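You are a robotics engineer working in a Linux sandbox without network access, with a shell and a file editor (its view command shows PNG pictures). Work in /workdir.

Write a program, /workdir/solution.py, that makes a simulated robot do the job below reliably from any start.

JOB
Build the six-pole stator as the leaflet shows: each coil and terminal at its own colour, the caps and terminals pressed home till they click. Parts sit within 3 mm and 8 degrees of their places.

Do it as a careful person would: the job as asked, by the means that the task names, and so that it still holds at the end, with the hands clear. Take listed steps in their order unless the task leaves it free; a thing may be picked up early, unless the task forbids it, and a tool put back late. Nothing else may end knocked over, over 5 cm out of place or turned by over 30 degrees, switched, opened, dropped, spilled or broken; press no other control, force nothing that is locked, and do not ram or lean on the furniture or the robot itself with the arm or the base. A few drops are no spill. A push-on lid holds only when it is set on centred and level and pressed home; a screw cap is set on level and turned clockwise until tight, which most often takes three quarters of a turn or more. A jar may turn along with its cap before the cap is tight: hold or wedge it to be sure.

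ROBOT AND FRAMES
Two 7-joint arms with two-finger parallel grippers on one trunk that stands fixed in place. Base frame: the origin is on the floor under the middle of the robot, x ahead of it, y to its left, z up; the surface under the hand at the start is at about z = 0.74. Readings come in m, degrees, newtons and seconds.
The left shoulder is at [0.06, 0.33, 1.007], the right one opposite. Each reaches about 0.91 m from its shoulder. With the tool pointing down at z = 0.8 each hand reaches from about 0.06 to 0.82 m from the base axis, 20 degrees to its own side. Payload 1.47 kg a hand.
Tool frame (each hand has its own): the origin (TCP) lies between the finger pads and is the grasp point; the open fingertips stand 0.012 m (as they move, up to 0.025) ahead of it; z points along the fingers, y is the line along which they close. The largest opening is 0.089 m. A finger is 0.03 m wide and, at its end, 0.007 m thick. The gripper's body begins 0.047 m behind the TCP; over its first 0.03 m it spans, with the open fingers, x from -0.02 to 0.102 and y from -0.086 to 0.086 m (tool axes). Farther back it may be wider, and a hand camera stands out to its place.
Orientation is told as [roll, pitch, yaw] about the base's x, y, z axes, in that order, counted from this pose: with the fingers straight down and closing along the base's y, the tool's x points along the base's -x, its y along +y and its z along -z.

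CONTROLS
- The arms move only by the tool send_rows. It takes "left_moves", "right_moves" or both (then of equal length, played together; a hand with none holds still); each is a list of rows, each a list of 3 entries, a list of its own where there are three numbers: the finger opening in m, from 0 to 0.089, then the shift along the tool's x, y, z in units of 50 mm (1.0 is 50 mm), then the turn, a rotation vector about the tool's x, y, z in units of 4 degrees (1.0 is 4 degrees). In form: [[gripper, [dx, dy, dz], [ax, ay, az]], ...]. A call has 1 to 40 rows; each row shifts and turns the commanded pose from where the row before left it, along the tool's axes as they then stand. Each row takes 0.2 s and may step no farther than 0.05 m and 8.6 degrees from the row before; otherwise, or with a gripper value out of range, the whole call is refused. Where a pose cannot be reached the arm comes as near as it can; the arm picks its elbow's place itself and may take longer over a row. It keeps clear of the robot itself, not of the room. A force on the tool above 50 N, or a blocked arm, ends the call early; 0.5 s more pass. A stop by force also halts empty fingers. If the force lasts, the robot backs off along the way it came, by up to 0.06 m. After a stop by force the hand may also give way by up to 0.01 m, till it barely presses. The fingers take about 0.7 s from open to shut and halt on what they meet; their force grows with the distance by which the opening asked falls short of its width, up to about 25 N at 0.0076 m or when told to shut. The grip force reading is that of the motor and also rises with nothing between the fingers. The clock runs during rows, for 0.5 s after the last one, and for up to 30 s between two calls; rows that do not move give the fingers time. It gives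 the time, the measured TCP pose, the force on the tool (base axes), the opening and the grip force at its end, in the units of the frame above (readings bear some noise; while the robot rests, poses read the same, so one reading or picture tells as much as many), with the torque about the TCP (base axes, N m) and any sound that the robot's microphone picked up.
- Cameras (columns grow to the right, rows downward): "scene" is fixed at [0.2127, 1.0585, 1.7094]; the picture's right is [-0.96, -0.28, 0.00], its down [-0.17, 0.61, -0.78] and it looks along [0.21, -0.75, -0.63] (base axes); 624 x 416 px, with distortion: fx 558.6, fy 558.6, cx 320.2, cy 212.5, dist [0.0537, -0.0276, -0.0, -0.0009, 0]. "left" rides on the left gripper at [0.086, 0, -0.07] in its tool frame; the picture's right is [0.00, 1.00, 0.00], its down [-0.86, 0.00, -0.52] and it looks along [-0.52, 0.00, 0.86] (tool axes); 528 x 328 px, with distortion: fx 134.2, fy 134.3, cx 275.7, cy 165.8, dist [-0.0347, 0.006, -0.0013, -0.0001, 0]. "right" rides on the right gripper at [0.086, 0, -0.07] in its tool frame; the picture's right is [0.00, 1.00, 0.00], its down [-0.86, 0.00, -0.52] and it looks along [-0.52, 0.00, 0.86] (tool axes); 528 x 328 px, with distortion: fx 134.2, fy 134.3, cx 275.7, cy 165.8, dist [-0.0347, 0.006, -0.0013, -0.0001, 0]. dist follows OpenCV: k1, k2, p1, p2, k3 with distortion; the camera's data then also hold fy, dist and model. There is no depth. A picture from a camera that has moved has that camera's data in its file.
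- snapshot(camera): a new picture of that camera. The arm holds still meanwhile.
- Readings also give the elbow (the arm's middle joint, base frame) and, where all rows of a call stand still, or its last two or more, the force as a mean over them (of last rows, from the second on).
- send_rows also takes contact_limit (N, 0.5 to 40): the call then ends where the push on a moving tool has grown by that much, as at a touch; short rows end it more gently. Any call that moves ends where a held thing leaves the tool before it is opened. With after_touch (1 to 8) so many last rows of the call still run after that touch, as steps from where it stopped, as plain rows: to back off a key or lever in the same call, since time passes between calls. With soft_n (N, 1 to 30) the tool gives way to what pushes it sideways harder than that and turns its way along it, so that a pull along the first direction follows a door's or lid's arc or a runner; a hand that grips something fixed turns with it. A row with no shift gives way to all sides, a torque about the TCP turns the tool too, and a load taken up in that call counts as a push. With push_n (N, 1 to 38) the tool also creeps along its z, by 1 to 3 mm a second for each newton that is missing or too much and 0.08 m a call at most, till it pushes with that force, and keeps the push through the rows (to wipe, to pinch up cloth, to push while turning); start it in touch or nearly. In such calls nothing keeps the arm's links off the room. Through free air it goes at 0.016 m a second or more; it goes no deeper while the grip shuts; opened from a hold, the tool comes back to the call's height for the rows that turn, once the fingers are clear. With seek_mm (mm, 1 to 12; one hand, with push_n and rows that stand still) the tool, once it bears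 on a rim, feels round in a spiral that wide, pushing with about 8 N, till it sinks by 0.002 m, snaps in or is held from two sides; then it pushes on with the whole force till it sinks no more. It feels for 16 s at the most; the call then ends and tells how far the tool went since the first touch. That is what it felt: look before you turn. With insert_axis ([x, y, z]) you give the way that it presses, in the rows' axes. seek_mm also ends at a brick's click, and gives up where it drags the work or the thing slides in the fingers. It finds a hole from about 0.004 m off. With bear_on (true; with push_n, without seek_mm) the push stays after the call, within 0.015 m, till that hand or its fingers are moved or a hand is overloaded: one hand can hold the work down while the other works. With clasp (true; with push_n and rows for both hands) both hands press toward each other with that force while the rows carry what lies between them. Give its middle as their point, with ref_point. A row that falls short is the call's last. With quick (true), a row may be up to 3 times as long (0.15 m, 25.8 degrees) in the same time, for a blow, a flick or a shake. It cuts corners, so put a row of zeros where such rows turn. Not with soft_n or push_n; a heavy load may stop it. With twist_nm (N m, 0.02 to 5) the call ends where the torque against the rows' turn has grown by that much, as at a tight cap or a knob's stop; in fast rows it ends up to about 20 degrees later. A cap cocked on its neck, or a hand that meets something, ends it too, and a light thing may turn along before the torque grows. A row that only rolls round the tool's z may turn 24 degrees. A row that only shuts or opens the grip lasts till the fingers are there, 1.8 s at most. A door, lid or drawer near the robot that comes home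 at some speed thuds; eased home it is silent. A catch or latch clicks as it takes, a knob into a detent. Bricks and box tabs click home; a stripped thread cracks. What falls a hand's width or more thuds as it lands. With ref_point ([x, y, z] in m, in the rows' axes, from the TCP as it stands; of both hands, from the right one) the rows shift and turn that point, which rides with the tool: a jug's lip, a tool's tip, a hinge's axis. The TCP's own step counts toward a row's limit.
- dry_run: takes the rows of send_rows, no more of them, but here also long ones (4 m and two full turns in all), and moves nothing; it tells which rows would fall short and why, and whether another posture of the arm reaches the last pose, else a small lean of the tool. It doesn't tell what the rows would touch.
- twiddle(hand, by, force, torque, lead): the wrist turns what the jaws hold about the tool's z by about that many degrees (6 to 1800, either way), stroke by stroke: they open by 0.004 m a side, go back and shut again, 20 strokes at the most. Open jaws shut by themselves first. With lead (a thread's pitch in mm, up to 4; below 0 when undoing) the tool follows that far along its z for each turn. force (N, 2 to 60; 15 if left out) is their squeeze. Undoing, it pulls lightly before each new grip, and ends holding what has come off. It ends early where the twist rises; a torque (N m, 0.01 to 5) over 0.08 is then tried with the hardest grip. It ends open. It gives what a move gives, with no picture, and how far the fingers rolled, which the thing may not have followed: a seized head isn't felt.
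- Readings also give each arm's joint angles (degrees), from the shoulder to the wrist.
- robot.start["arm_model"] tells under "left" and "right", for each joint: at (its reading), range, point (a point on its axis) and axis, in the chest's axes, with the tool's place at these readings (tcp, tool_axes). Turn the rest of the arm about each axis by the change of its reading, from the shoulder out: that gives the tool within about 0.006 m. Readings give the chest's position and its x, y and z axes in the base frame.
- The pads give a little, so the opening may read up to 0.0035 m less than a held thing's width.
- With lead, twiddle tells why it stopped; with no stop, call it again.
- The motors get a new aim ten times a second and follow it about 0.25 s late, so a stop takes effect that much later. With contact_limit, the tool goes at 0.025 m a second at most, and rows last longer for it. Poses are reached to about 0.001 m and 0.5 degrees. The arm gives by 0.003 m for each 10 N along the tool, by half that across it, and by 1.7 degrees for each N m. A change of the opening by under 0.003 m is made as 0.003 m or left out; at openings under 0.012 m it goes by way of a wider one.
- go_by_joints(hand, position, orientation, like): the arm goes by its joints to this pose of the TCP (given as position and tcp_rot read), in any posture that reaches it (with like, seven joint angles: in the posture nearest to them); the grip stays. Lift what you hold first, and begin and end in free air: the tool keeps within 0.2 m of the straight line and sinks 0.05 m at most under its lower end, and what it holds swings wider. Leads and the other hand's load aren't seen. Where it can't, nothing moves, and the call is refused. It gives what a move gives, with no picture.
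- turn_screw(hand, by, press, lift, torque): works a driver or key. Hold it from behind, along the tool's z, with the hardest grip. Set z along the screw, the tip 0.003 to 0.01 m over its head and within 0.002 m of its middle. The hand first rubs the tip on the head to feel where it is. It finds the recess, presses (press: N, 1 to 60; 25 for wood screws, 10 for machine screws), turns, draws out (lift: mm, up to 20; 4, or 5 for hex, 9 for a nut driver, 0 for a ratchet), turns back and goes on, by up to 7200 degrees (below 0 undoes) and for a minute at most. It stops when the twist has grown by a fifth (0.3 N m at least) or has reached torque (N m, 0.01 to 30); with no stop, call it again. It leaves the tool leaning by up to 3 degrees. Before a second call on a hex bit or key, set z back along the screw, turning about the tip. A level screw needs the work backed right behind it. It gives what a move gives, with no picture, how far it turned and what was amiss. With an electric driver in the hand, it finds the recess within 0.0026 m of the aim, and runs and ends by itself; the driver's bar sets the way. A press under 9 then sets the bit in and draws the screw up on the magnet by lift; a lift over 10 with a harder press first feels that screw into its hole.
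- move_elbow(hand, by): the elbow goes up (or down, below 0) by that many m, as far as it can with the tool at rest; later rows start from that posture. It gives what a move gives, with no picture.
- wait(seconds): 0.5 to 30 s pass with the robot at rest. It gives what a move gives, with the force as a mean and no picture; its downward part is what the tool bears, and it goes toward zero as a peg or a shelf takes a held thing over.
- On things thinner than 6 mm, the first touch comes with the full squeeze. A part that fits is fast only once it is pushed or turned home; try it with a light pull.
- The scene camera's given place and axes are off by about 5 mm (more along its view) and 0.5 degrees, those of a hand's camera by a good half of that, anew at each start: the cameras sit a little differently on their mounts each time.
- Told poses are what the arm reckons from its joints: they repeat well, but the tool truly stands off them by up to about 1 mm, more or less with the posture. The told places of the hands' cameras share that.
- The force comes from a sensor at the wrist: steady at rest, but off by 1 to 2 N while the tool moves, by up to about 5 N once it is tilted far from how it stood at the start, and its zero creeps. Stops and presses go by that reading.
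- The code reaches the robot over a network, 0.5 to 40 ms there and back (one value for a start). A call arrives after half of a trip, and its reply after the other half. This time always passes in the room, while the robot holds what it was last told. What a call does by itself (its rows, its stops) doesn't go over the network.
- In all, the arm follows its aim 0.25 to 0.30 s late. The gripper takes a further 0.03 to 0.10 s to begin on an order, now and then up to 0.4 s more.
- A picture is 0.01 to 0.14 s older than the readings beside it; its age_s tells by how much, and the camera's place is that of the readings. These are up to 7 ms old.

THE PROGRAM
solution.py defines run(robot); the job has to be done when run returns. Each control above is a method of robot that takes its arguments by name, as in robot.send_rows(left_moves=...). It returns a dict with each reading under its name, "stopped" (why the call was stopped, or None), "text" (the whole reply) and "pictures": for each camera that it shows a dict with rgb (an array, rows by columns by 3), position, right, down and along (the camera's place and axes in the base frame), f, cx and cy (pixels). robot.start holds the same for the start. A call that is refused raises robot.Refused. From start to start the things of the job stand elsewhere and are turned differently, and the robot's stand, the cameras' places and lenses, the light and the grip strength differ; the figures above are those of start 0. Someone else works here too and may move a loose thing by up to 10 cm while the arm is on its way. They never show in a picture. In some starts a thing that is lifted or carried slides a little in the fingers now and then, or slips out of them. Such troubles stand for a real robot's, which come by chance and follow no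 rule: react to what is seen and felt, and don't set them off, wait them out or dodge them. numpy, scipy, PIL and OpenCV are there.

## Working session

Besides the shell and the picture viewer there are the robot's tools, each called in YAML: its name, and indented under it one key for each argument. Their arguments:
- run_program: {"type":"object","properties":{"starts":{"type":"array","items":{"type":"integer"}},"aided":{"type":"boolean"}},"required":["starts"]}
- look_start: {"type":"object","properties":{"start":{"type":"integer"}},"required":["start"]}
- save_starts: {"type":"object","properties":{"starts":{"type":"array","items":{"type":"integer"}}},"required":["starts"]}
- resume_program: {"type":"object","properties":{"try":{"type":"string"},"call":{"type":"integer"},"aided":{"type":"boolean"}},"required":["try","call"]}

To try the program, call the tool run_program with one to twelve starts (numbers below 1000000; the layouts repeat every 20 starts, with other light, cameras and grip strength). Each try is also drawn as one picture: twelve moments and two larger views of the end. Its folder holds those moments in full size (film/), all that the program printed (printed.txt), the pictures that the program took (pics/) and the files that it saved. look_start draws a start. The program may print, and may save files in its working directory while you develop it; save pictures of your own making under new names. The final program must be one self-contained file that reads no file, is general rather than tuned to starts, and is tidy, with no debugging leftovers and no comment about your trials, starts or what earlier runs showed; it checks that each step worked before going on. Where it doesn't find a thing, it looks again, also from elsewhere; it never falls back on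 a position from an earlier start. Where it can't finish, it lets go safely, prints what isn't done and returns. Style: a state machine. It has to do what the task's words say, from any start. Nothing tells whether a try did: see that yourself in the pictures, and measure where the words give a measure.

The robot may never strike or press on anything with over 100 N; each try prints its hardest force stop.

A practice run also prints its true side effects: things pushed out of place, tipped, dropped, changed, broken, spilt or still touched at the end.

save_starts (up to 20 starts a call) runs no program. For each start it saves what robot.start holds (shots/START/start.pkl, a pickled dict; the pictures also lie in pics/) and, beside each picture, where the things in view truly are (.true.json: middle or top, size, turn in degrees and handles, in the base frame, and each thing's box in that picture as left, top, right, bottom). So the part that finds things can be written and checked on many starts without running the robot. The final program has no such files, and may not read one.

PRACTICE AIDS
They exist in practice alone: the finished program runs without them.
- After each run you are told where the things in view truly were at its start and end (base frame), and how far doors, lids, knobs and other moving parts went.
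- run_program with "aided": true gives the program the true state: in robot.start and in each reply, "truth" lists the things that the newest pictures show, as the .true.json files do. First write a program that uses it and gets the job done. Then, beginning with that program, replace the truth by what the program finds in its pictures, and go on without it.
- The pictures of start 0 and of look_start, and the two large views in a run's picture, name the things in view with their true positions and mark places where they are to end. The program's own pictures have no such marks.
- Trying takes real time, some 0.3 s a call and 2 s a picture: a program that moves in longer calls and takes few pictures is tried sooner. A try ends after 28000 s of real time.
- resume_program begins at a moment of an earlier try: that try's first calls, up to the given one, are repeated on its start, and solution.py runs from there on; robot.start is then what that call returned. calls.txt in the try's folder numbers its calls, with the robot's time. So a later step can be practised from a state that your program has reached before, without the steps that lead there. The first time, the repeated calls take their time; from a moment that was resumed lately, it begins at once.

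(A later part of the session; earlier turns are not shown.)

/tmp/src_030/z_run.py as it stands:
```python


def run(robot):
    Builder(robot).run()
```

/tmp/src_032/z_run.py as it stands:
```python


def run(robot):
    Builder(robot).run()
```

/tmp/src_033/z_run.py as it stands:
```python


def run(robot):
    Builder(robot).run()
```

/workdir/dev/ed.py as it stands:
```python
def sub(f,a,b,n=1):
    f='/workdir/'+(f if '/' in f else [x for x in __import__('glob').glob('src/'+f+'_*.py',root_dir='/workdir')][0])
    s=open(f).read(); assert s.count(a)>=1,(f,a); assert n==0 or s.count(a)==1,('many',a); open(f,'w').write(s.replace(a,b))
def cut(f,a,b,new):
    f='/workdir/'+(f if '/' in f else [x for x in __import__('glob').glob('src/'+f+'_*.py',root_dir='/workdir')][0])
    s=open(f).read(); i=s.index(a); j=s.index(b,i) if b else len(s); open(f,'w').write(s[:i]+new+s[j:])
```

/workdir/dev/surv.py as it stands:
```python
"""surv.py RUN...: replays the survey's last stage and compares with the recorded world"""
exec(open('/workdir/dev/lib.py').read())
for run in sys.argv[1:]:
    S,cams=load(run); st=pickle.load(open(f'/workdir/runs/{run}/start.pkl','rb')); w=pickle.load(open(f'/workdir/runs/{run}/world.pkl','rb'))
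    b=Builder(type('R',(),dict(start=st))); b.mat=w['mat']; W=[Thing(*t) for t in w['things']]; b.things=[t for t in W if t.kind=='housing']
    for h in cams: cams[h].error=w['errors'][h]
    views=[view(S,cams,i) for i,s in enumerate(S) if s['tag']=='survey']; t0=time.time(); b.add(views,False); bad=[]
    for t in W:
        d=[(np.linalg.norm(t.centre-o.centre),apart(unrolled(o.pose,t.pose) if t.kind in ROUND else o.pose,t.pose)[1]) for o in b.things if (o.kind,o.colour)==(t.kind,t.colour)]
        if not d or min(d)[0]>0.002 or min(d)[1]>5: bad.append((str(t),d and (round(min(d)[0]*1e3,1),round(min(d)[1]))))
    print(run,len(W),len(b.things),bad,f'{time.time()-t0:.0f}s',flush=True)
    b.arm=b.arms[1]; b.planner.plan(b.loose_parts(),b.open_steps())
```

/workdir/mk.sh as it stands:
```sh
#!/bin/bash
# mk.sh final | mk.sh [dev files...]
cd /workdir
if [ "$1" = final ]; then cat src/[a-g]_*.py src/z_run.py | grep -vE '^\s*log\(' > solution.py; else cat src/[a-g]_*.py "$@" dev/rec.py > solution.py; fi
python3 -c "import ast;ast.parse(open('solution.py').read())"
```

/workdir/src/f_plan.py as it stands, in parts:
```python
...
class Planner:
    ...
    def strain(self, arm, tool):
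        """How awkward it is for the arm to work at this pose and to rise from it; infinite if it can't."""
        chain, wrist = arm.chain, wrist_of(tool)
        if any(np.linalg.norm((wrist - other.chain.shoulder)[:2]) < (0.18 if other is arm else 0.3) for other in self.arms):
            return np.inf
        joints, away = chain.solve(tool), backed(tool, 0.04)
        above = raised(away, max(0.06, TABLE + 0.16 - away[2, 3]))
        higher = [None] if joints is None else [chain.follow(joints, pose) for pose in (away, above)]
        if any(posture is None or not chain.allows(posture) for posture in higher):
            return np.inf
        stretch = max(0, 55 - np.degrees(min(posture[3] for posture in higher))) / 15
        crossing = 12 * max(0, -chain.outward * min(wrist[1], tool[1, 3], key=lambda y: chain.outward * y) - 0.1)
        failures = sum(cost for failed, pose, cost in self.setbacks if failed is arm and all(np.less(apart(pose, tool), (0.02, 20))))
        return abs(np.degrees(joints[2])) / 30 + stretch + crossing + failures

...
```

```bash
cd /workdir; python3 - <<'EOF'
exec(open('/workdir/dev/ed.py').read())
sub('f','''        failures = sum(''','''        crowding = 40 * max(0, 0.16 - np.linalg.norm(wrist[:2]))
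        failures = sum(''')
sub('f','+ stretch + crossing + failures','+ stretch + crossing + crowding + failures')
EOF
./mk.sh; timeout 300 python3 dev/surv.py 033_start211 | tail -2
```

```text
033_start211 22 22 [('leaflet', (np.float64(9.4), 1)), ('block', (np.float64(0.0), 180))] 25s
```

run_program:
  starts: [233,239,231,223,227,230,234,232,222,221,225,226]
  aided: true

```text
start 233: the program ran to its end; ended at 1289 s after 832 calls; force stops 0; side effects: none; picture: runs/037_start233/film.png
truly, at the start (base frame, m): yellow-topped pole coil middle [0.306, -0.012, 0.774], turned -32.0 degrees; green-topped pole coil middle [0.495, 0.195, 0.774], turned 124.0 degrees; red-topped pole coil middle [0.436, 0.364, 0.774], turned -164.0 degrees; yellow-topped pole coil middle [0.474, 0.122, 0.774], turned 98.0 degrees; green-topped pole coil middle [0.413, 0.212, 0.774], turned -102.0 degrees; red-topped pole coil middle [0.599, 0.27, 0.774], turned 61.0 degrees; cream pole wedge middle [0.669, 0.27, 0.774], turned 142.0 degrees; cream pole wedge middle [0.617, -0.03, 0.774], turned -63.0 degrees; cream pole wedge middle [0.375, 0.093, 0.774], turned -17.0 degrees; cream pole wedge middle [0.36, -0.002, 0.774], turned -162.0 degrees; cream pole wedge middle [0.463, 0.284, 0.774], turned -125.0 degrees; cream pole wedge middle [0.293, 0.185, 0.774], turned 164.0 degrees; black connection ring middle [0.557, -0.245, 0.747], turned 107.0 degrees; white push cap middle [0.478, -0.45, 0.747], turned 147.0 degrees; white push cap middle [0.391, -0.35, 0.747], turned -26.0 degrees; white push cap middle [0.439, -0.304, 0.747], turned -95.0 degrees
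truly, at the end (base frame, m): yellow-topped pole coil middle [0.47, -0.079, 0.78], turned -90.0 degrees; green-topped pole coil middle [0.512, -0.054, 0.78], turned -30.0 degrees; red-topped pole coil middle [0.428, -0.054, 0.78], turned -149.0 degrees; yellow-topped pole coil middle [0.47, 0.017, 0.78], turned 90.0 degrees; green-topped pole coil middle [0.428, -0.006, 0.78], turned 150.0 degrees; red-topped pole coil middle [0.511, -0.006, 0.78], turned 30.0 degrees; cream pole wedge middle [0.496, -0.076, 0.78], turned -60.0 degrees; cream pole wedge middle [0.495, 0.014, 0.78], turned 59.0 degrees; cream pole wedge middle [0.443, 0.015, 0.78], turned 121.0 degrees; cream pole wedge middle [0.521, -0.03, 0.78], turned 1.0 degrees; cream pole wedge middle [0.444, -0.076, 0.78], turned -120.0 degrees; cream pole wedge middle [0.417, -0.03, 0.78], turned 180.0 degrees; black connection ring middle [0.481, -0.03, 0.821], turned -90.0 degrees; white push cap middle [0.546, -0.03, 0.831], turned 135.0 degrees; white push cap middle [0.442, -0.101, 0.831], turned 174.0 degrees; white push cap middle [0.442, 0.04, 0.831], turned -82.0 degrees
Done.

start 239: the program ran to its end; ended at 1254 s after 797 calls; force stops 0; side effects: none; picture: runs/037_start239/film.png
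truly, at the start (base frame, m): yellow-topped pole coil middle [0.448, 0.226, 0.774], turned 58.0 degrees; green-topped pole coil middle [0.641, 0.22, 0.774], turned 126.0 degrees; red-topped pole coil middle [0.427, 0.296, 0.774], turned -19.0 degrees; yellow-topped pole coil middle [0.547, 0.197, 0.774], turned -42.0 degrees; green-topped pole coil middle [0.351, 0.217, 0.774], turned -45.0 degrees; red-topped pole coil middle [0.505, 0.401, 0.774], turned 88.0 degrees; cream pole wedge middle [0.535, 0.334, 0.774], turned -94.0 degrees; cream pole wedge middle [0.378, 0.384, 0.774], turned -27.0 degrees; cream pole wedge middle [0.653, 0.135, 0.774], turned -134.0 degrees; cream pole wedge middle [0.421, 0.507, 0.774], turned 23.0 degrees; cream pole wedge middle [0.607, 0.294, 0.774], turned -37.0 degrees; cream pole wedge middle [0.738, 0.338, 0.774], turned 125.0 degrees; black connection ring middle [0.564, -0.14, 0.747], turned -11.0 degrees; white push cap middle [0.582, -0.295, 0.747], turned -174.0 degrees; white push cap middle [0.448, -0.368, 0.747], turned 151.0 degrees; white push cap middle [0.675, -0.301, 0.747], turned 41.0 degrees
truly, at the end (base frame, m): yellow-topped pole coil middle [0.52, 0.021, 0.78], turned -90.0 degrees; green-topped pole coil middle [0.562, 0.046, 0.78], turned -30.0 degrees; red-topped pole coil middle [0.562, 0.095, 0.78], turned 30.0 degrees; yellow-topped pole coil middle [0.52, 0.118, 0.78], turned 90.0 degrees; green-topped pole coil middle [0.478, 0.095, 0.78], turned 150.0 degrees; red-topped pole coil middle [0.479, 0.046, 0.78], turned -150.0 degrees; cream pole wedge middle [0.494, 0.115, 0.78], turned 120.0 degrees; cream pole wedge middle [0.469, 0.071, 0.78], turned -180.0 degrees; cream pole wedge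 middle [0.546, 0.026, 0.78], turned -60.0 degrees; cream pole wedge middle [0.547, 0.115, 0.78], turned 60.0 degrees; cream pole wedge middle [0.494, 0.024, 0.78], turned -120.0 degrees; black connection ring middle [0.531, 0.07, 0.821], turned -90.0 degrees; white push cap middle [0.492, -0.001, 0.831], turned -162.0 degrees; white push cap middle [0.492, 0.14, 0.831], turned 176.0 degrees; white push cap middle [0.596, 0.07, 0.831], turned -144.0 degrees; yellow phase terminal middle [0.475, 0.097, 0.835], turned 138.0 degrees
Done.

start 231: the program ran to its end; ended at 1499 s after 934 calls; force stops 0; side effects: none; picture: runs/037_start231/film.png
truly, at the start (base frame, m): yellow-topped pole coil middle [0.4, 0.141, 0.774], turned -26.0 degrees; green-topped pole coil middle [0.541, 0.322, 0.774], turned -124.0 degrees; red-topped pole coil middle [0.465, 0.413, 0.774], turned 133.0 degrees; yellow-topped pole coil middle [0.724, 0.225, 0.774], turned 31.0 degrees; green-topped pole coil middle [0.571, 0.228, 0.774], turned 153.0 degrees; red-topped pole coil middle [0.62, 0.429, 0.774], turned -44.0 degrees; cream pole wedge middle [0.843, 0.428, 0.774], turned 78.0 degrees; cream pole wedge middle [0.744, 0.127, 0.774], turned 173.0 degrees; cream pole wedge middle [0.715, 0.285, 0.774], turned 124.0 degrees; cream pole wedge middle [0.632, 0.205, 0.774], turned 148.0 degrees; cream pole wedge middle [0.464, 0.287, 0.774], turned -73.0 degrees; cream pole wedge middle [0.689, 0.541, 0.774], turned -34.0 degrees; black connection ring middle [0.586, -0.13, 0.747], turned -111.0 degrees; white push cap middle [0.465, -0.257, 0.747], turned 64.0 degrees; white push cap middle [0.609, -0.3, 0.747], turned 40.0 degrees; white push cap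 middle [0.712, -0.355, 0.747], turned 44.0 degrees
truly, at the end (base frame, m): yellow-topped pole coil middle [0.57, 0.021, 0.78], turned -90.0 degrees; green-topped pole coil middle [0.528, 0.095, 0.78], turned 151.0 degrees; red-topped pole coil middle [0.612, 0.094, 0.78], turned 30.0 degrees; yellow-topped pole coil middle [0.571, 0.119, 0.78], turned 90.0 degrees; green-topped pole coil middle [0.612, 0.046, 0.78], turned -30.0 degrees; red-topped pole coil middle [0.528, 0.045, 0.78], turned -150.0 degrees; cream pole wedge middle [0.544, 0.025, 0.78], turned -120.0 degrees; cream pole wedge middle [0.52, 0.07, 0.78], turned -179.0 degrees; cream pole wedge middle [0.544, 0.115, 0.78], turned 120.0 degrees; cream pole wedge middle [0.595, 0.024, 0.78], turned -59.0 degrees; cream pole wedge middle [0.597, 0.115, 0.78], turned 60.0 degrees; black connection ring middle [0.581, 0.07, 0.821], turned -90.0 degrees; white push cap middle [0.542, -0.001, 0.831], turned -129.0 degrees; white push cap middle [0.542, 0.14, 0.831], turned -146.0 degrees; white push cap middle [0.646, 0.07, 0.831], turned 84.0 degrees; yellow phase terminal middle [0.525, 0.097, 0.835], turned 104.0 degrees
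Done.

start 223: the program ran to its end; ended at 1191 s after 751 calls; force stops 0; side effects: none; picture: runs/037_start223/film.png
truly, at the start (base frame, m): yellow-topped pole coil middle [0.322, 0.113, 0.774], turned 103.0 degrees; green-topped pole coil middle [0.511, 0.16, 0.774], turned 164.0 degrees; red-topped pole coil middle [0.347, 0.355, 0.774], turned -40.0 degrees; yellow-topped pole coil middle [0.516, 0.089, 0.774], turned 85.0 degrees; green-topped pole coil middle [0.447, 0.139, 0.774], turned 158.0 degrees; red-topped pole coil middle [0.348, 0.27, 0.774], turned -46.0 degrees; cream pole wedge middle [0.312, 0.014, 0.774], turned -45.0 degrees; cream pole wedge middle [0.572, 0.257, 0.774], turned -10.0 degrees; cream pole wedge middle [0.627, -0.081, 0.774], turned 10.0 degrees; cream pole wedge middle [0.703, 0.381, 0.774], turned 145.0 degrees; cream pole wedge middle [0.52, 0.273, 0.774], turned -98.0 degrees; cream pole wedge middle [0.503, 0.389, 0.774], turned -9.0 degrees; black connection ring middle [0.542, -0.229, 0.747], turned 159.0 degrees; white push cap middle [0.52, -0.364, 0.747], turned 72.0 degrees; white push cap middle [0.414, -0.48, 0.747], turned 6.0 degrees; white push cap middle [0.589, -0.386, 0.747], turned 14.0 degrees
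truly, at the end (base frame, m): yellow-topped pole coil middle [0.47, -0.079, 0.78], turned -90.0 degrees; green-topped pole coil middle [0.511, -0.054, 0.78], turned -30.0 degrees; red-topped pole coil middle [0.512, -0.006, 0.78], turned 30.0 degrees; yellow-topped pole coil middle [0.47, 0.019, 0.78], turned 90.0 degrees; green-topped pole coil middle [0.428, -0.006, 0.78], turned 150.0 degrees; red-topped pole coil middle [0.428, -0.054, 0.78], turned -150.0 degrees; cream pole wedge middle [0.522, -0.03, 0.78], turned -1.0 degrees; cream pole wedge middle [0.497, 0.015, 0.78], turned 60.0 degrees; cream pole wedge middle [0.495, -0.075, 0.78], turned -60.0 degrees; cream pole wedge middle [0.444, -0.075, 0.78], turned -120.0 degrees; cream pole wedge middle [0.444, 0.015, 0.78], turned 122.0 degrees; cream pole wedge middle [0.418, -0.029, 0.78], turned -180.0 degrees; black connection ring middle [0.481, -0.03, 0.821], turned -90.0 degrees; white push cap middle [0.442, -0.101, 0.831], turned 84.0 degrees; white push cap middle [0.546, -0.03, 0.831], turned 110.0 degrees; yellow phase terminal middle [0.424, -0.003, 0.835], turned 107.0 degrees
Done.

start 227: the program ran to its end; ended at 1220 s after 775 calls; force stops 0; side effects: none; picture: runs/037_start227/film.png
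truly, at the start (base frame, m): yellow-topped pole coil middle [0.249, 0.122, 0.774], turned 80.0 degrees; green-topped pole coil middle [0.473, 0.205, 0.774], turned -150.0 degrees; red-topped pole coil middle [0.422, 0.343, 0.774], turned 53.0 degrees; yellow-topped pole coil middle [0.419, 0.114, 0.774], turned -108.0 degrees; green-topped pole coil middle [0.282, 0.221, 0.774], turned 52.0 degrees; red-topped pole coil middle [0.537, 0.253, 0.774], turned 161.0 degrees; cream pole wedge middle [0.357, 0.141, 0.774], turned 55.0 degrees; cream pole wedge middle [0.259, -0.063, 0.774], turned -97.0 degrees; cream pole wedge middle [0.347, 0.332, 0.774], turned 138.0 degrees; cream pole wedge middle [0.27, 0.015, 0.774], turned -147.0 degrees; cream pole wedge middle [0.456, 0.416, 0.774], turned -161.0 degrees; cream pole wedge middle [0.275, 0.311, 0.774], turned -125.0 degrees; black connection ring middle [0.427, -0.276, 0.747], turned -86.0 degrees; white push cap middle [0.532, -0.279, 0.747], turned -63.0 degrees; white push cap middle [0.515, -0.427, 0.747], turned 77.0 degrees; white push cap middle [0.568, -0.258, 0.747], turned -33.0 degrees
truly, at the end (base frame, m): yellow-topped pole coil middle [0.42, -0.079, 0.78], turned -90.0 degrees; green-topped pole coil middle [0.378, -0.005, 0.78], turned 150.0 degrees; red-topped pole coil middle [0.461, -0.006, 0.78], turned 30.0 degrees; yellow-topped pole coil middle [0.42, 0.018, 0.78], turned 90.0 degrees; green-topped pole coil middle [0.462, -0.054, 0.78], turned -31.0 degrees; red-topped pole coil middle [0.378, -0.055, 0.78], turned -150.0 degrees; cream pole wedge middle [0.394, 0.016, 0.78], turned 120.0 degrees; cream pole wedge middle [0.446, 0.014, 0.78], turned 60.0 degrees; cream pole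 wedge middle [0.367, -0.03, 0.78], turned -180.0 degrees; cream pole wedge middle [0.472, -0.03, 0.78], turned -1.0 degrees; cream pole wedge middle [0.446, -0.075, 0.78], turned -58.0 degrees; cream pole wedge middle [0.395, -0.074, 0.78], turned -120.0 degrees; black connection ring middle [0.431, -0.03, 0.821], turned -90.0 degrees; white push cap middle [0.392, 0.04, 0.831], turned 174.0 degrees; white push cap middle [0.496, -0.03, 0.831], turned 82.0 degrees; white push cap middle [0.392, -0.101, 0.831], turned 174.0 degrees
Done.

start 230: the program ran to its end; ended at 1100 s after 721 calls; force stops 0; side effects: none; picture: runs/037_start230/film.png
truly, at the start (base frame, m): yellow-topped pole coil middle [0.392, 0.135, 0.774], turned -104.0 degrees; green-topped pole coil middle [0.63, 0.323, 0.774], turned 138.0 degrees; red-topped pole coil middle [0.423, 0.387, 0.774], turned 131.0 degrees; yellow-topped pole coil middle [0.567, 0.211, 0.774], turned 41.0 degrees; green-topped pole coil middle [0.402, 0.214, 0.774], turned -58.0 degrees; red-topped pole coil middle [0.403, 0.313, 0.774], turned 39.0 degrees; cream pole wedge middle [0.633, 0.145, 0.774], turned -152.0 degrees; cream pole wedge middle [0.511, 0.299, 0.774], turned 108.0 degrees; cream pole wedge middle [0.704, 0.032, 0.774], turned -39.0 degrees; cream pole wedge middle [0.686, 0.166, 0.774], turned -156.0 degrees; cream pole wedge middle [0.569, 0.348, 0.774], turned -177.0 degrees; cream pole wedge middle [0.57, 0.301, 0.774], turned -22.0 degrees; black connection ring middle [0.523, -0.102, 0.747], turned -2.0 degrees; white push cap middle [0.488, -0.229, 0.747], turned 78.0 degrees; white push cap middle [0.638, -0.214, 0.747], turned -51.0 degrees; white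 push cap middle [0.619, -0.279, 0.747], turned -161.0 degrees
truly, at the end (base frame, m): yellow-topped pole coil middle [0.52, 0.021, 0.78], turned -90.0 degrees; green-topped pole coil middle [0.478, 0.094, 0.78], turned 150.0 degrees; red-topped pole coil middle [0.478, 0.045, 0.78], turned -150.0 degrees; yellow-topped pole coil middle [0.52, 0.118, 0.78], turned 90.0 degrees; green-topped pole coil middle [0.562, 0.045, 0.78], turned -30.0 degrees; red-topped pole coil middle [0.563, 0.094, 0.78], turned 30.0 degrees; cream pole wedge middle [0.572, 0.069, 0.78], turned 1.0 degrees; cream pole wedge middle [0.494, 0.115, 0.78], turned 120.0 degrees; cream pole wedge middle [0.546, 0.115, 0.78], turned 60.0 degrees; cream pole wedge middle [0.494, 0.025, 0.78], turned -119.0 degrees; black connection ring middle [0.531, 0.07, 0.821], turned -90.0 degrees; white push cap middle [0.596, 0.07, 0.831], turned 148.0 degrees; white push cap middle [0.492, 0.14, 0.831], turned 3.0 degrees; rear end shield middle [0.405, -0.83, 0.75], turned -95.0 degrees
Done.

start 234: the program ran to its end; ended at 1155 s after 751 calls; force stops 0; side effects: none; picture: runs/037_start234/film.png
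truly, at the start (base frame, m): yellow-topped pole coil middle [0.27, 0.126, 0.774], turned 23.0 degrees; green-topped pole coil middle [0.512, 0.313, 0.774], turned 98.0 degrees; red-topped pole coil middle [0.282, 0.428, 0.774], turned 103.0 degrees; yellow-topped pole coil middle [0.456, 0.198, 0.774], turned -1.0 degrees; green-topped pole coil middle [0.262, 0.195, 0.774], turned -110.0 degrees; red-topped pole coil middle [0.326, 0.337, 0.774], turned 6.0 degrees; cream pole wedge middle [0.505, -0.045, 0.774], turned 70.0 degrees; cream pole wedge middle [0.403, 0.326, 0.774], turned 65.0 degrees; cream pole wedge middle [0.31, 0.499, 0.774], turned -98.0 degrees; cream pole wedge middle [0.559, 0.428, 0.774], turned -122.0 degrees; cream pole wedge middle [0.269, 0.323, 0.774], turned 22.0 degrees; cream pole wedge middle [0.461, 0.423, 0.774], turned -32.0 degrees; black connection ring middle [0.431, -0.167, 0.747], turned 9.0 degrees; white push cap middle [0.49, -0.365, 0.747], turned 110.0 degrees; white push cap middle [0.353, -0.304, 0.747], turned 43.0 degrees; white push cap middle [0.549, -0.307, 0.747], turned 45.0 degrees
truly, at the end (base frame, m): yellow-topped pole coil middle [0.42, 0.118, 0.78], turned 90.0 degrees; green-topped pole coil middle [0.378, 0.094, 0.78], turned 150.0 degrees; red-topped pole coil middle [0.378, 0.045, 0.78], turned -150.0 degrees; yellow-topped pole coil middle [0.421, 0.021, 0.78], turned -90.0 degrees; green-topped pole coil middle [0.461, 0.046, 0.78], turned -30.0 degrees; red-topped pole coil middle [0.462, 0.094, 0.78], turned 30.0 degrees; cream pole wedge middle [0.473, 0.071, 0.78], turned 0.0 degrees; cream pole wedge middle [0.446, 0.115, 0.78], turned 59.0 degrees; cream pole wedge middle [0.395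, 0.026, 0.78], turned -121.0 degrees; cream pole wedge middle [0.368, 0.07, 0.78], turned 179.0 degrees; cream pole wedge middle [0.446, 0.025, 0.78], turned -60.0 degrees; cream pole wedge middle [0.395, 0.115, 0.78], turned 120.0 degrees; black connection ring middle [0.431, 0.07, 0.821], turned -90.0 degrees; white push cap middle [0.392, 0.14, 0.831], turned -110.0 degrees; white push cap middle [0.496, 0.07, 0.831], turned 122.0 degrees; white push cap middle [0.392, -0.001, 0.831], turned -66.0 degrees
Done.

start 232: the program ran to its end; ended at 1123 s after 740 calls; force stops 0; side effects: none; picture: runs/037_start232/film.png
truly, at the start (base frame, m): yellow-topped pole coil middle [0.34, 0.142, 0.774], turned 22.0 degrees; green-topped pole coil middle [0.364, 0.23, 0.774], turned -42.0 degrees; red-topped pole coil middle [0.273, 0.333, 0.774], turned 26.0 degrees; yellow-topped pole coil middle [0.511, 0.113, 0.774], turned 135.0 degrees; green-topped pole coil middle [0.256, 0.095, 0.774], turned 67.0 degrees; red-topped pole coil middle [0.338, 0.305, 0.774], turned -76.0 degrees; cream pole wedge middle [0.563, -0.03, 0.774], turned -153.0 degrees; cream pole wedge middle [0.512, 0.297, 0.774], turned 97.0 degrees; cream pole wedge middle [0.529, 0.236, 0.774], turned 123.0 degrees; cream pole wedge middle [0.239, 0.192, 0.774], turned -2.0 degrees; cream pole wedge middle [0.483, 0.341, 0.774], turned -19.0 degrees; cream pole wedge middle [0.575, 0.148, 0.774], turned -119.0 degrees; black connection ring middle [0.513, -0.214, 0.747], turned -85.0 degrees; white push cap middle [0.257, -0.346, 0.747], turned 171.0 degrees; white push cap middle [0.355, -0.42, 0.747], turned 26.0 degrees; white push cap middle [0.4, -0.296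, 0.747], turned -80.0 degrees
truly, at the end (base frame, m): yellow-topped pole coil middle [0.42, -0.079, 0.78], turned -90.0 degrees; green-topped pole coil middle [0.462, -0.055, 0.78], turned -30.0 degrees; red-topped pole coil middle [0.378, -0.054, 0.78], turned -150.0 degrees; yellow-topped pole coil middle [0.42, 0.019, 0.78], turned 90.0 degrees; green-topped pole coil middle [0.378, -0.006, 0.78], turned 150.0 degrees; red-topped pole coil middle [0.462, -0.006, 0.78], turned 30.0 degrees; cream pole wedge middle [0.473, -0.031, 0.78], turned -1.0 degrees; cream pole wedge middle [0.393, -0.075, 0.78], turned -120.0 degrees; cream pole wedge middle [0.394, 0.015, 0.78], turned 119.0 degrees; cream pole wedge middle [0.368, -0.03, 0.78], turned 179.0 degrees; cream pole wedge middle [0.446, -0.075, 0.78], turned -60.0 degrees; cream pole wedge middle [0.446, 0.015, 0.78], turned 60.0 degrees; black connection ring middle [0.431, -0.03, 0.821], turned -90.0 degrees; white push cap middle [0.496, -0.03, 0.831], turned -166.0 degrees; white push cap middle [0.392, -0.101, 0.831], turned 91.0 degrees; white push cap middle [0.392, 0.04, 0.831], turned -21.0 degrees
Done.

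start 222: the program ran to its end; ended at 1134 s after 714 calls; force stops 0; side effects: none; picture: runs/037_start222/film.png
truly, at the start (base frame, m): yellow-topped pole coil middle [0.319, 0.053, 0.774], turned -13.0 degrees; green-topped pole coil middle [0.387, 0.12, 0.774], turned 178.0 degrees; red-topped pole coil middle [0.369, 0.4, 0.774], turned 4.0 degrees; yellow-topped pole coil middle [0.426, 0.192, 0.774], turned 157.0 degrees; green-topped pole coil middle [0.342, 0.203, 0.774], turned 88.0 degrees; red-topped pole coil middle [0.429, 0.296, 0.774], turned -97.0 degrees; cream pole wedge middle [0.325, -0.007, 0.774], turned 133.0 degrees; cream pole wedge middle [0.573, 0.188, 0.774], turned -88.0 degrees; cream pole wedge middle [0.608, -0.195, 0.774], turned -54.0 degrees; cream pole wedge middle [0.31, 0.308, 0.774], turned -40.0 degrees; cream pole wedge middle [0.556, 0.125, 0.774], turned 143.0 degrees; cream pole wedge middle [0.494, 0.236, 0.774], turned 76.0 degrees; black connection ring middle [0.482, -0.223, 0.747], turned -75.0 degrees; white push cap middle [0.428, -0.349, 0.747], turned -171.0 degrees; white push cap middle [0.573, -0.371, 0.747], turned -73.0 degrees; white push cap middle [0.632, -0.251, 0.747], turned 171.0 degrees
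truly, at the end (base frame, m): yellow-topped pole coil middle [0.47, 0.017, 0.78], turned 90.0 degrees; green-topped pole coil middle [0.429, -0.006, 0.78], turned 150.0 degrees; red-topped pole coil middle [0.428, -0.054, 0.78], turned -149.0 degrees; yellow-topped pole coil middle [0.47, -0.079, 0.78], turned -90.0 degrees; green-topped pole coil middle [0.511, -0.054, 0.78], turned -30.0 degrees; red-topped pole coil middle [0.511, -0.006, 0.78], turned 30.0 degrees; cream pole wedge middle [0.444, -0.074, 0.78], turned -119.0 degrees; cream pole wedge middle [0.495, 0.016, 0.78], turned 61.0 degrees; cream pole wedge middle [0.495, -0.074, 0.78], turned -59.0 degrees; cream pole wedge middle [0.418, -0.03, 0.78], turned -180.0 degrees; cream pole wedge middle [0.521, -0.03, 0.78], turned 0.0 degrees; cream pole wedge middle [0.444, 0.015, 0.78], turned 120.0 degrees; black connection ring middle [0.481, -0.03, 0.821], turned -90.0 degrees; white push cap middle [0.442, 0.04, 0.831], turned 25.0 degrees; white push cap middle [0.546, -0.03, 0.831], turned 98.0 degrees; white push cap middle [0.442, -0.101, 0.831], turned 84.0 degrees
Done.

start 221: the program ran to its end; ended at 1064 s after 664 calls; force stops 0; side effects: none; picture: runs/037_start221/film.png
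truly, at the start (base frame, m): yellow-topped pole coil middle [0.292, 0.081, 0.774], turned 46.0 degrees; green-topped pole coil middle [0.371, 0.246, 0.774], turned 108.0 degrees; red-topped pole coil middle [0.299, 0.355, 0.774], turned -151.0 degrees; yellow-topped pole coil middle [0.438, 0.111, 0.774], turned -124.0 degrees; green-topped pole coil middle [0.339, 0.16, 0.774], turned 13.0 degrees; red-topped pole coil middle [0.439, 0.353, 0.774], turned 53.0 degrees; cream pole wedge middle [0.48, 0.204, 0.774], turned 137.0 degrees; cream pole wedge middle [0.289, -0.079, 0.774], turned -19.0 degrees; cream pole wedge middle [0.342, 0.025, 0.774], turned 80.0 degrees; cream pole wedge middle [0.643, 0.365, 0.774], turned 112.0 degrees; cream pole wedge middle [0.494, 0.154, 0.774], turned 27.0 degrees; cream pole wedge middle [0.622, 0.088, 0.774], turned -127.0 degrees; black connection ring middle [0.506, -0.231, 0.747], turned -100.0 degrees; white push cap middle [0.444, -0.391, 0.747], turned 79.0 degrees; white push cap middle [0.391, -0.388, 0.747], turned 162.0 degrees; white push cap middle [0.522, -0.357, 0.747], turned -175.0 degrees
truly, at the end (base frame, m): yellow-topped pole coil middle [0.47, 0.019, 0.78], turned 90.0 degrees; green-topped pole coil middle [0.513, -0.054, 0.78], turned -30.0 degrees; red-topped pole coil middle [0.428, -0.054, 0.78], turned -150.0 degrees; yellow-topped pole coil middle [0.47, -0.078, 0.78], turned -90.0 degrees; green-topped pole coil middle [0.428, -0.006, 0.78], turned 150.0 degrees; red-topped pole coil middle [0.512, -0.005, 0.78], turned 30.0 degrees; cream pole wedge middle [0.445, -0.074, 0.78], turned -120.0 degrees; cream pole wedge middle [0.444, 0.014, 0.78], turned 120.0 degrees; cream pole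 wedge middle [0.521, -0.029, 0.78], turned -1.0 degrees; cream pole wedge middle [0.497, -0.075, 0.78], turned -60.0 degrees; cream pole wedge middle [0.496, 0.015, 0.78], turned 57.0 degrees; cream pole wedge middle [0.418, -0.029, 0.78], turned 180.0 degrees; black connection ring middle [0.48, -0.03, 0.821], turned -90.0 degrees; yellow phase terminal middle [0.424, -0.004, 0.835], turned 9.0 degrees; green phase terminal middle [0.417, -0.03, 0.835], turned -177.0 degrees; red phase terminal middle [0.424, -0.057, 0.835], turned 127.0 degrees
Done.

start 225: the program ran to its end; ended at 1172 s after 745 calls; force stops 0; side effects: none; picture: runs/037_start225/film.png
truly, at the start (base frame, m): yellow-topped pole coil middle [0.375, 0.177, 0.774], turned 175.0 degrees; green-topped pole coil middle [0.438, 0.263, 0.774], turned -2.0 degrees; red-topped pole coil middle [0.49, 0.321, 0.774], turned -177.0 degrees; yellow-topped pole coil middle [0.341, 0.099, 0.774], turned 0.0 degrees; green-topped pole coil middle [0.293, 0.293, 0.774], turned 7.0 degrees; red-topped pole coil middle [0.555, 0.328, 0.774], turned 147.0 degrees; cream pole wedge middle [0.583, 0.043, 0.774], turned -30.0 degrees; cream pole wedge middle [0.534, 0.157, 0.774], turned -163.0 degrees; cream pole wedge middle [0.289, -0.006, 0.774], turned -27.0 degrees; cream pole wedge middle [0.306, 0.445, 0.774], turned -65.0 degrees; cream pole wedge middle [0.372, 0.242, 0.774], turned -85.0 degrees; cream pole wedge middle [0.596, 0.125, 0.774], turned -67.0 degrees; black connection ring middle [0.52, -0.213, 0.747], turned -85.0 degrees; white push cap middle [0.408, -0.127, 0.747], turned -33.0 degrees; white push cap middle [0.395, -0.327, 0.747], turned -106.0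 degrees; white push cap middle [0.735, -0.181, 0.747], turned 149.0 degrees
truly, at the end (base frame, m): yellow-topped pole coil middle [0.47, -0.027, 0.78], turned -89.0 degrees; green-topped pole coil middle [0.512, -0.004, 0.78], turned -30.0 degrees; red-topped pole coil middle [0.428, -0.004, 0.78], turned -150.0 degrees; yellow-topped pole coil middle [0.47, 0.069, 0.78], turned 90.0 degrees; green-topped pole coil middle [0.429, 0.044, 0.78], turned 149.0 degrees; red-topped pole coil middle [0.512, 0.044, 0.78], turned 30.0 degrees; cream pole wedge middle [0.495, 0.064, 0.78], turned 60.0 degrees; cream pole wedge middle [0.418, 0.019, 0.78], turned -178.0 degrees; cream pole wedge middle [0.497, -0.025, 0.78], turned -60.0 degrees; cream pole wedge middle [0.443, -0.025, 0.78], turned -120.0 degrees; cream pole wedge middle [0.443, 0.065, 0.78], turned 121.0 degrees; black connection ring middle [0.48, 0.019, 0.821], turned -90.0 degrees; white push cap middle [0.546, 0.02, 0.831], turned -156.0 degrees; white push cap middle [0.442, -0.05, 0.831], turned -122.0 degrees; white push cap middle [0.442, 0.09, 0.831], turned -165.0 degrees; yellow phase terminal middle [0.424, 0.046, 0.835], turned 137.0 degrees
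Done.

start 226: the program ran to its end; ended at 1242 s after 802 calls; force stops 0; side effects: none; picture: runs/037_start226/film.png
truly, at the start (base frame, m): yellow-topped pole coil middle [0.36, 0.012, 0.774], turned -40.0 degrees; green-topped pole coil middle [0.475, 0.226, 0.774], turned -166.0 degrees; red-topped pole coil middle [0.399, 0.178, 0.774], turned -46.0 degrees; yellow-topped pole coil middle [0.547, 0.085, 0.774], turned 7.0 degrees; green-topped pole coil middle [0.341, 0.114, 0.774], turned 3.0 degrees; red-topped pole coil middle [0.586, 0.305, 0.774], turned -62.0 degrees; cream pole wedge middle [0.718, 0.198, 0.774], turned -158.0 degrees; cream pole wedge middle [0.481, 0.152, 0.774], turned 142.0 degrees; cream pole wedge middle [0.581, 0.03, 0.774], turned 71.0 degrees; cream pole wedge middle [0.639, 0.152, 0.774], turned -131.0 degrees; cream pole wedge middle [0.656, 0.254, 0.774], turned 99.0 degrees; cream pole wedge middle [0.359, 0.245, 0.774], turned 128.0 degrees; black connection ring middle [0.55, -0.29, 0.747], turned 9.0 degrees; white push cap middle [0.435, -0.434, 0.747], turned 27.0 degrees; white push cap middle [0.561, -0.483, 0.747], turned 5.0 degrees; white push cap middle [0.541, -0.407, 0.747], turned -77.0 degrees
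truly, at the end (base frame, m): yellow-topped pole coil middle [0.519, -0.129, 0.78], turned -90.0 degrees; green-topped pole coil middle [0.562, -0.104, 0.78], turned -30.0 degrees; red-topped pole coil middle [0.562, -0.055, 0.78], turned 29.0 degrees; yellow-topped pole coil middle [0.52, -0.033, 0.78], turned 90.0 degrees; green-topped pole coil middle [0.478, -0.055, 0.78], turned 150.0 degrees; red-topped pole coil middle [0.478, -0.104, 0.78], turned -149.0 degrees; cream pole wedge middle [0.469, -0.079, 0.78], turned 179.0 degrees; cream pole wedge middle [0.546, -0.034, 0.78], turned 60.0 degrees; cream pole wedge middle [0.572, -0.08, 0.78], turned 1.0 degrees; cream pole wedge middle [0.494, -0.035, 0.78], turned 120.0 degrees; cream pole wedge middle [0.494, -0.124, 0.78], turned -120.0 degrees; cream pole wedge middle [0.545, -0.124, 0.78], turned -62.0 degrees; black connection ring middle [0.531, -0.08, 0.821], turned -90.0 degrees; white push cap middle [0.596, -0.08, 0.831], turned -105.0 degrees; white push cap middle [0.491, -0.151, 0.831], turned 3.0 degrees; white push cap middle [0.492, -0.01, 0.831], turned -61.0 degrees
Done.
```

```bash
cd /workdir; python3 dev/sm.py 037 | cut -c1-260; for f in runs/037_*/log.txt; do echo ${f:5:12} dry $(grep -c DRY $f) refused $(grep -c REFUSED $f) short $(grep -c "out of reach" $f) leant $(grep -cE "leant|blocked" $f) jumps $(grep -c go_b $f) drops $(grep -c "STATE dropped" $f) putback $(grep -c "STATE put_back" $f) letbe $(grep -c "STATE let_be" $f) search $(grep -c "STATE search" $f) snaps $(grep -c "heard: snap" $f) thud $(grep -c thud $f); done
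```

```text
037_start221  j j j | coR p0 JUDG | coL p0 JUDG | coL p0 JUDG | coL p0 JUDG | coL p0 JUDG | coL p0 JUDG | weL p14 JUDG | weL p12 JUDG | weL p14 JUDG | weL p14 JUDG | weL p12 JUDG | weL p12 JUDG | riR p8 p-1 JUDG | caR p0 RATT JUDG P18 | caR p0 RATT JUDG P12 | 
037_start222  j j j j j | coR p0 JUDG | coR p-1 JUDG | coR p-1 JUDG j | coL j p0 JUDG | coL p0 JUDG | coL p0 JUDG | weL j p14 JUDG | weL p13 JUDG | weL p13 JUDG | weL p14 JUDG | weL p13 JUDG | weR j p14 JUDG | riR p15 p0 JUDG | caR p0 RATT JUDG P18 | caR p0 RA
037_start223  j j j j | coR p0 JUDG | coR p0 JUDG | coR p0 JUDG | coR p0 JUDG | coL p0 JUDG | coL p0 JUDG | weL p14 JUDG | weL p14 JUDG | weL p14 JUDG | weL p13 JUDG | weL p13 JUDG | weR j p13 JUDG | riR LET_ SEAR | riR p0 JUDG | caR p1 RATT JUDG P24 | caR p0 
037_start225  j j j | coR p0 JUDG | coL j p0 JUDG | coL p0 JUDG | coL p2 JUDG | coL p0 JUDG | coL p0 JUDG | weL p13 JUDG | weL p13 JUDG | weL p13 JUDG | weL p13 JUDG | weL p13 JUDG | weL p14 JUDG | riR j SEAR | riR p0 JUDG | caR p0 RATT JUDG P12 | caR p0 RATT 
037_start226  j j j | coR p0 JUDG | coR DROP SEAR | coR> | coR p0 JUDG | coR DROP SEAR | coR p2 JUDG j | coL j p2 JUDG | coL p0 JUDG | coL p0 JUDG | weL p13 JUDG | weL p13 JUDG | weL p13 JUDG | weL p14 JUDG | weL p13 JUDG | weL DROP SEAR | weL p13 JUDG j | riR
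037_start227  j j j j j | coR j p0 JUDG | coL j p0 JUDG | coL p-1 JUDG | coL p0 JUDG | coL p34 p0 JUDG | coL p0 JUDG | weL p45 p45 p13 JUDG | weL p13 JUDG | weL p13 JUDG | weL p13 JUDG | weL p13 JUDG | weL p13 JUDG j | riR p16 p2 JUDG | caR p0 RATT JUDG P24 | 
037_start230  j j j j | coR p0 JUDG | coL p0 JUDG | coL p-1 JUDG | coL p1 JUDG | coL p-1 JUDG | coL p-1 JUDG | weL p13 JUDG | weL p13 JUDG | weL p13 JUDG | weL p13 JUDG | weL p13 JUDG | weL> | weL p14 JUDG | riL p0 JUDG j | caR p4 p4 p0 RATT JUDG P24 | caR j p
037_start231  j j j | coR p0 JUDG | coL p0 JUDG | coL j p0 JUDG | coL p0 JUDG | coL p-1 JUDG | coL p6 JUDG | weL DROP SEAR | weL p13 JUDG | weL DROP SEAR | weL p14 JUDG | weL p13 JUDG | weL> | weL DROP SEAR | weL p13 JUDG | weL> | weL p13 JUDG | weL> | weL> | 
037_start232  j j j j | coR j p0 JUDG | coR p0 JUDG | coR p0 JUDG j | coL p-1 JUDG | coL p-1 JUDG | coL p0 JUDG | weL p13 JUDG | weL j p13 JUDG | weL p14 JUDG | weL j p14 JUDG | weL p13 JUDG | weL p13 JUDG | riR j p0 JUDG | caR p0 RATT JUDG P24 | caR p0 RATT J
037_start233  j j j j | coR p33 p0 JUDG | coR p0 JUDG | coL j j p0 JUDG | coL p3 JUDG | coL p0 JUDG | coL p0 JUDG | weL p13 JUDG | weL p14 JUDG | weL p12 JUDG | weL j p13 JUDG | weL p13 JUDG | weL p14 JUDG | riR j p15 p14 p3 JUDG | caR DROP SEAR | caR DROP SEA
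037_start234  j j j j j | coL p36 p36 p36 p36 p0 JUDG | coL j p0 JUDG | coL p34 p0 JUDG | coL p1 JUDG | coL p0 JUDG | coL p0 JUDG | weL j p45 p45 p13 JUDG | weL p13 JUDG | weL p14 JUDG | weL p13 JUDG | weL p13 JUDG | weL p13 JUDG | riL j p15 p1 JUDG j | caR p1
037_start239  j j j | coL p3 JUDG | coL p0 JUDG | coL p0 JUDG | coL p0 JUDG | coL p0 JUDG | coL p0 JUDG | weL p13 JUDG | weL p13 JUDG | weL p13 JUDG | weL j p13 JUDG | weL p13 JUDG | weL p13 JUDG | riL DROP SEAR j | riR p10 p0 JUDG | caR p0 RATT JUDG P31 | caR
037_start221 dry 0 refused 0 short 0 leant 0 jumps 5 drops 0 putback 0 letbe 0 search 0 snaps 6 thud 0
037_start222 dry 0 refused 0 short 0 leant 0 jumps 12 drops 0 putback 0 letbe 0 search 0 snaps 6 thud 0
037_start223 dry 0 refused 0 short 0 leant 0 jumps 9 drops 0 putback 0 letbe 1 search 1 snaps 6 thud 0
037_start225 dry 6 refused 0 short 0 leant 0 jumps 8 drops 0 putback 0 letbe 0 search 1 snaps 6 thud 0
037_start226 dry 1 refused 0 short 1 leant 0 jumps 8 drops 3 putback 0 letbe 0 search 3 snaps 6 thud 0
037_start227 dry 0 refused 0 short 0 leant 0 jumps 10 drops 0 putback 0 letbe 0 search 0 snaps 6 thud 0
037_start230 dry 0 refused 0 short 0 leant 0 jumps 6 drops 0 putback 0 letbe 0 search 0 snaps 6 thud 0
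037_start231 dry 2 refused 0 short 0 leant 0 jumps 11 drops 3 putback 1 letbe 0 search 3 snaps 6 thud 0
037_start232 dry 4 refused 1 short 0 leant 0 jumps 12 drops 0 putback 0 letbe 0 search 0 snaps 6 thud 0
037_start233 dry 2 refused 0 short 0 leant 0 jumps 13 drops 2 putback 0 letbe 0 search 2 snaps 6 thud 1
037_start234 dry 0 refused 0 short 0 leant 0 jumps 10 drops 0 putback 0 letbe 0 search 0 snaps 6 thud 0
037_start239 dry 0 refused 0 short 0 leant 0 jumps 13 drops 1 putback 0 letbe 0 search 1 snaps 6 thud 0
```

```bash
cd /workdir && cat mk.sh && wc -l src/*.py && ls runs 2>/dev/null | tail -5; ls
```

```text
#!/bin/bash
# mk.sh final | mk.sh [dev files...]
cd /workdir
if [ "$1" = final ]; then cat src/[a-g]_*.py src/z_run.py | grep -vE '^\s*log\(' > solution.py; else cat src/[a-g]_*.py "$@" dev/rec.py > solution.py; fi
python3 -c "import ast;ast.parse(open('solution.py').read())"
  109 src/a_head.py
  171 src/b_arm.py
  218 src/c_shapes.py
  256 src/d_sight.py
  207 src/e_find.py
  337 src/f_plan.py
  538 src/g_build.py
    4 src/z_run.py
 1840 total
037_start232
037_start233
037_start234
037_start239
mock
dev
mk.sh
pics
runs
shots
solution.py
src
start0
```

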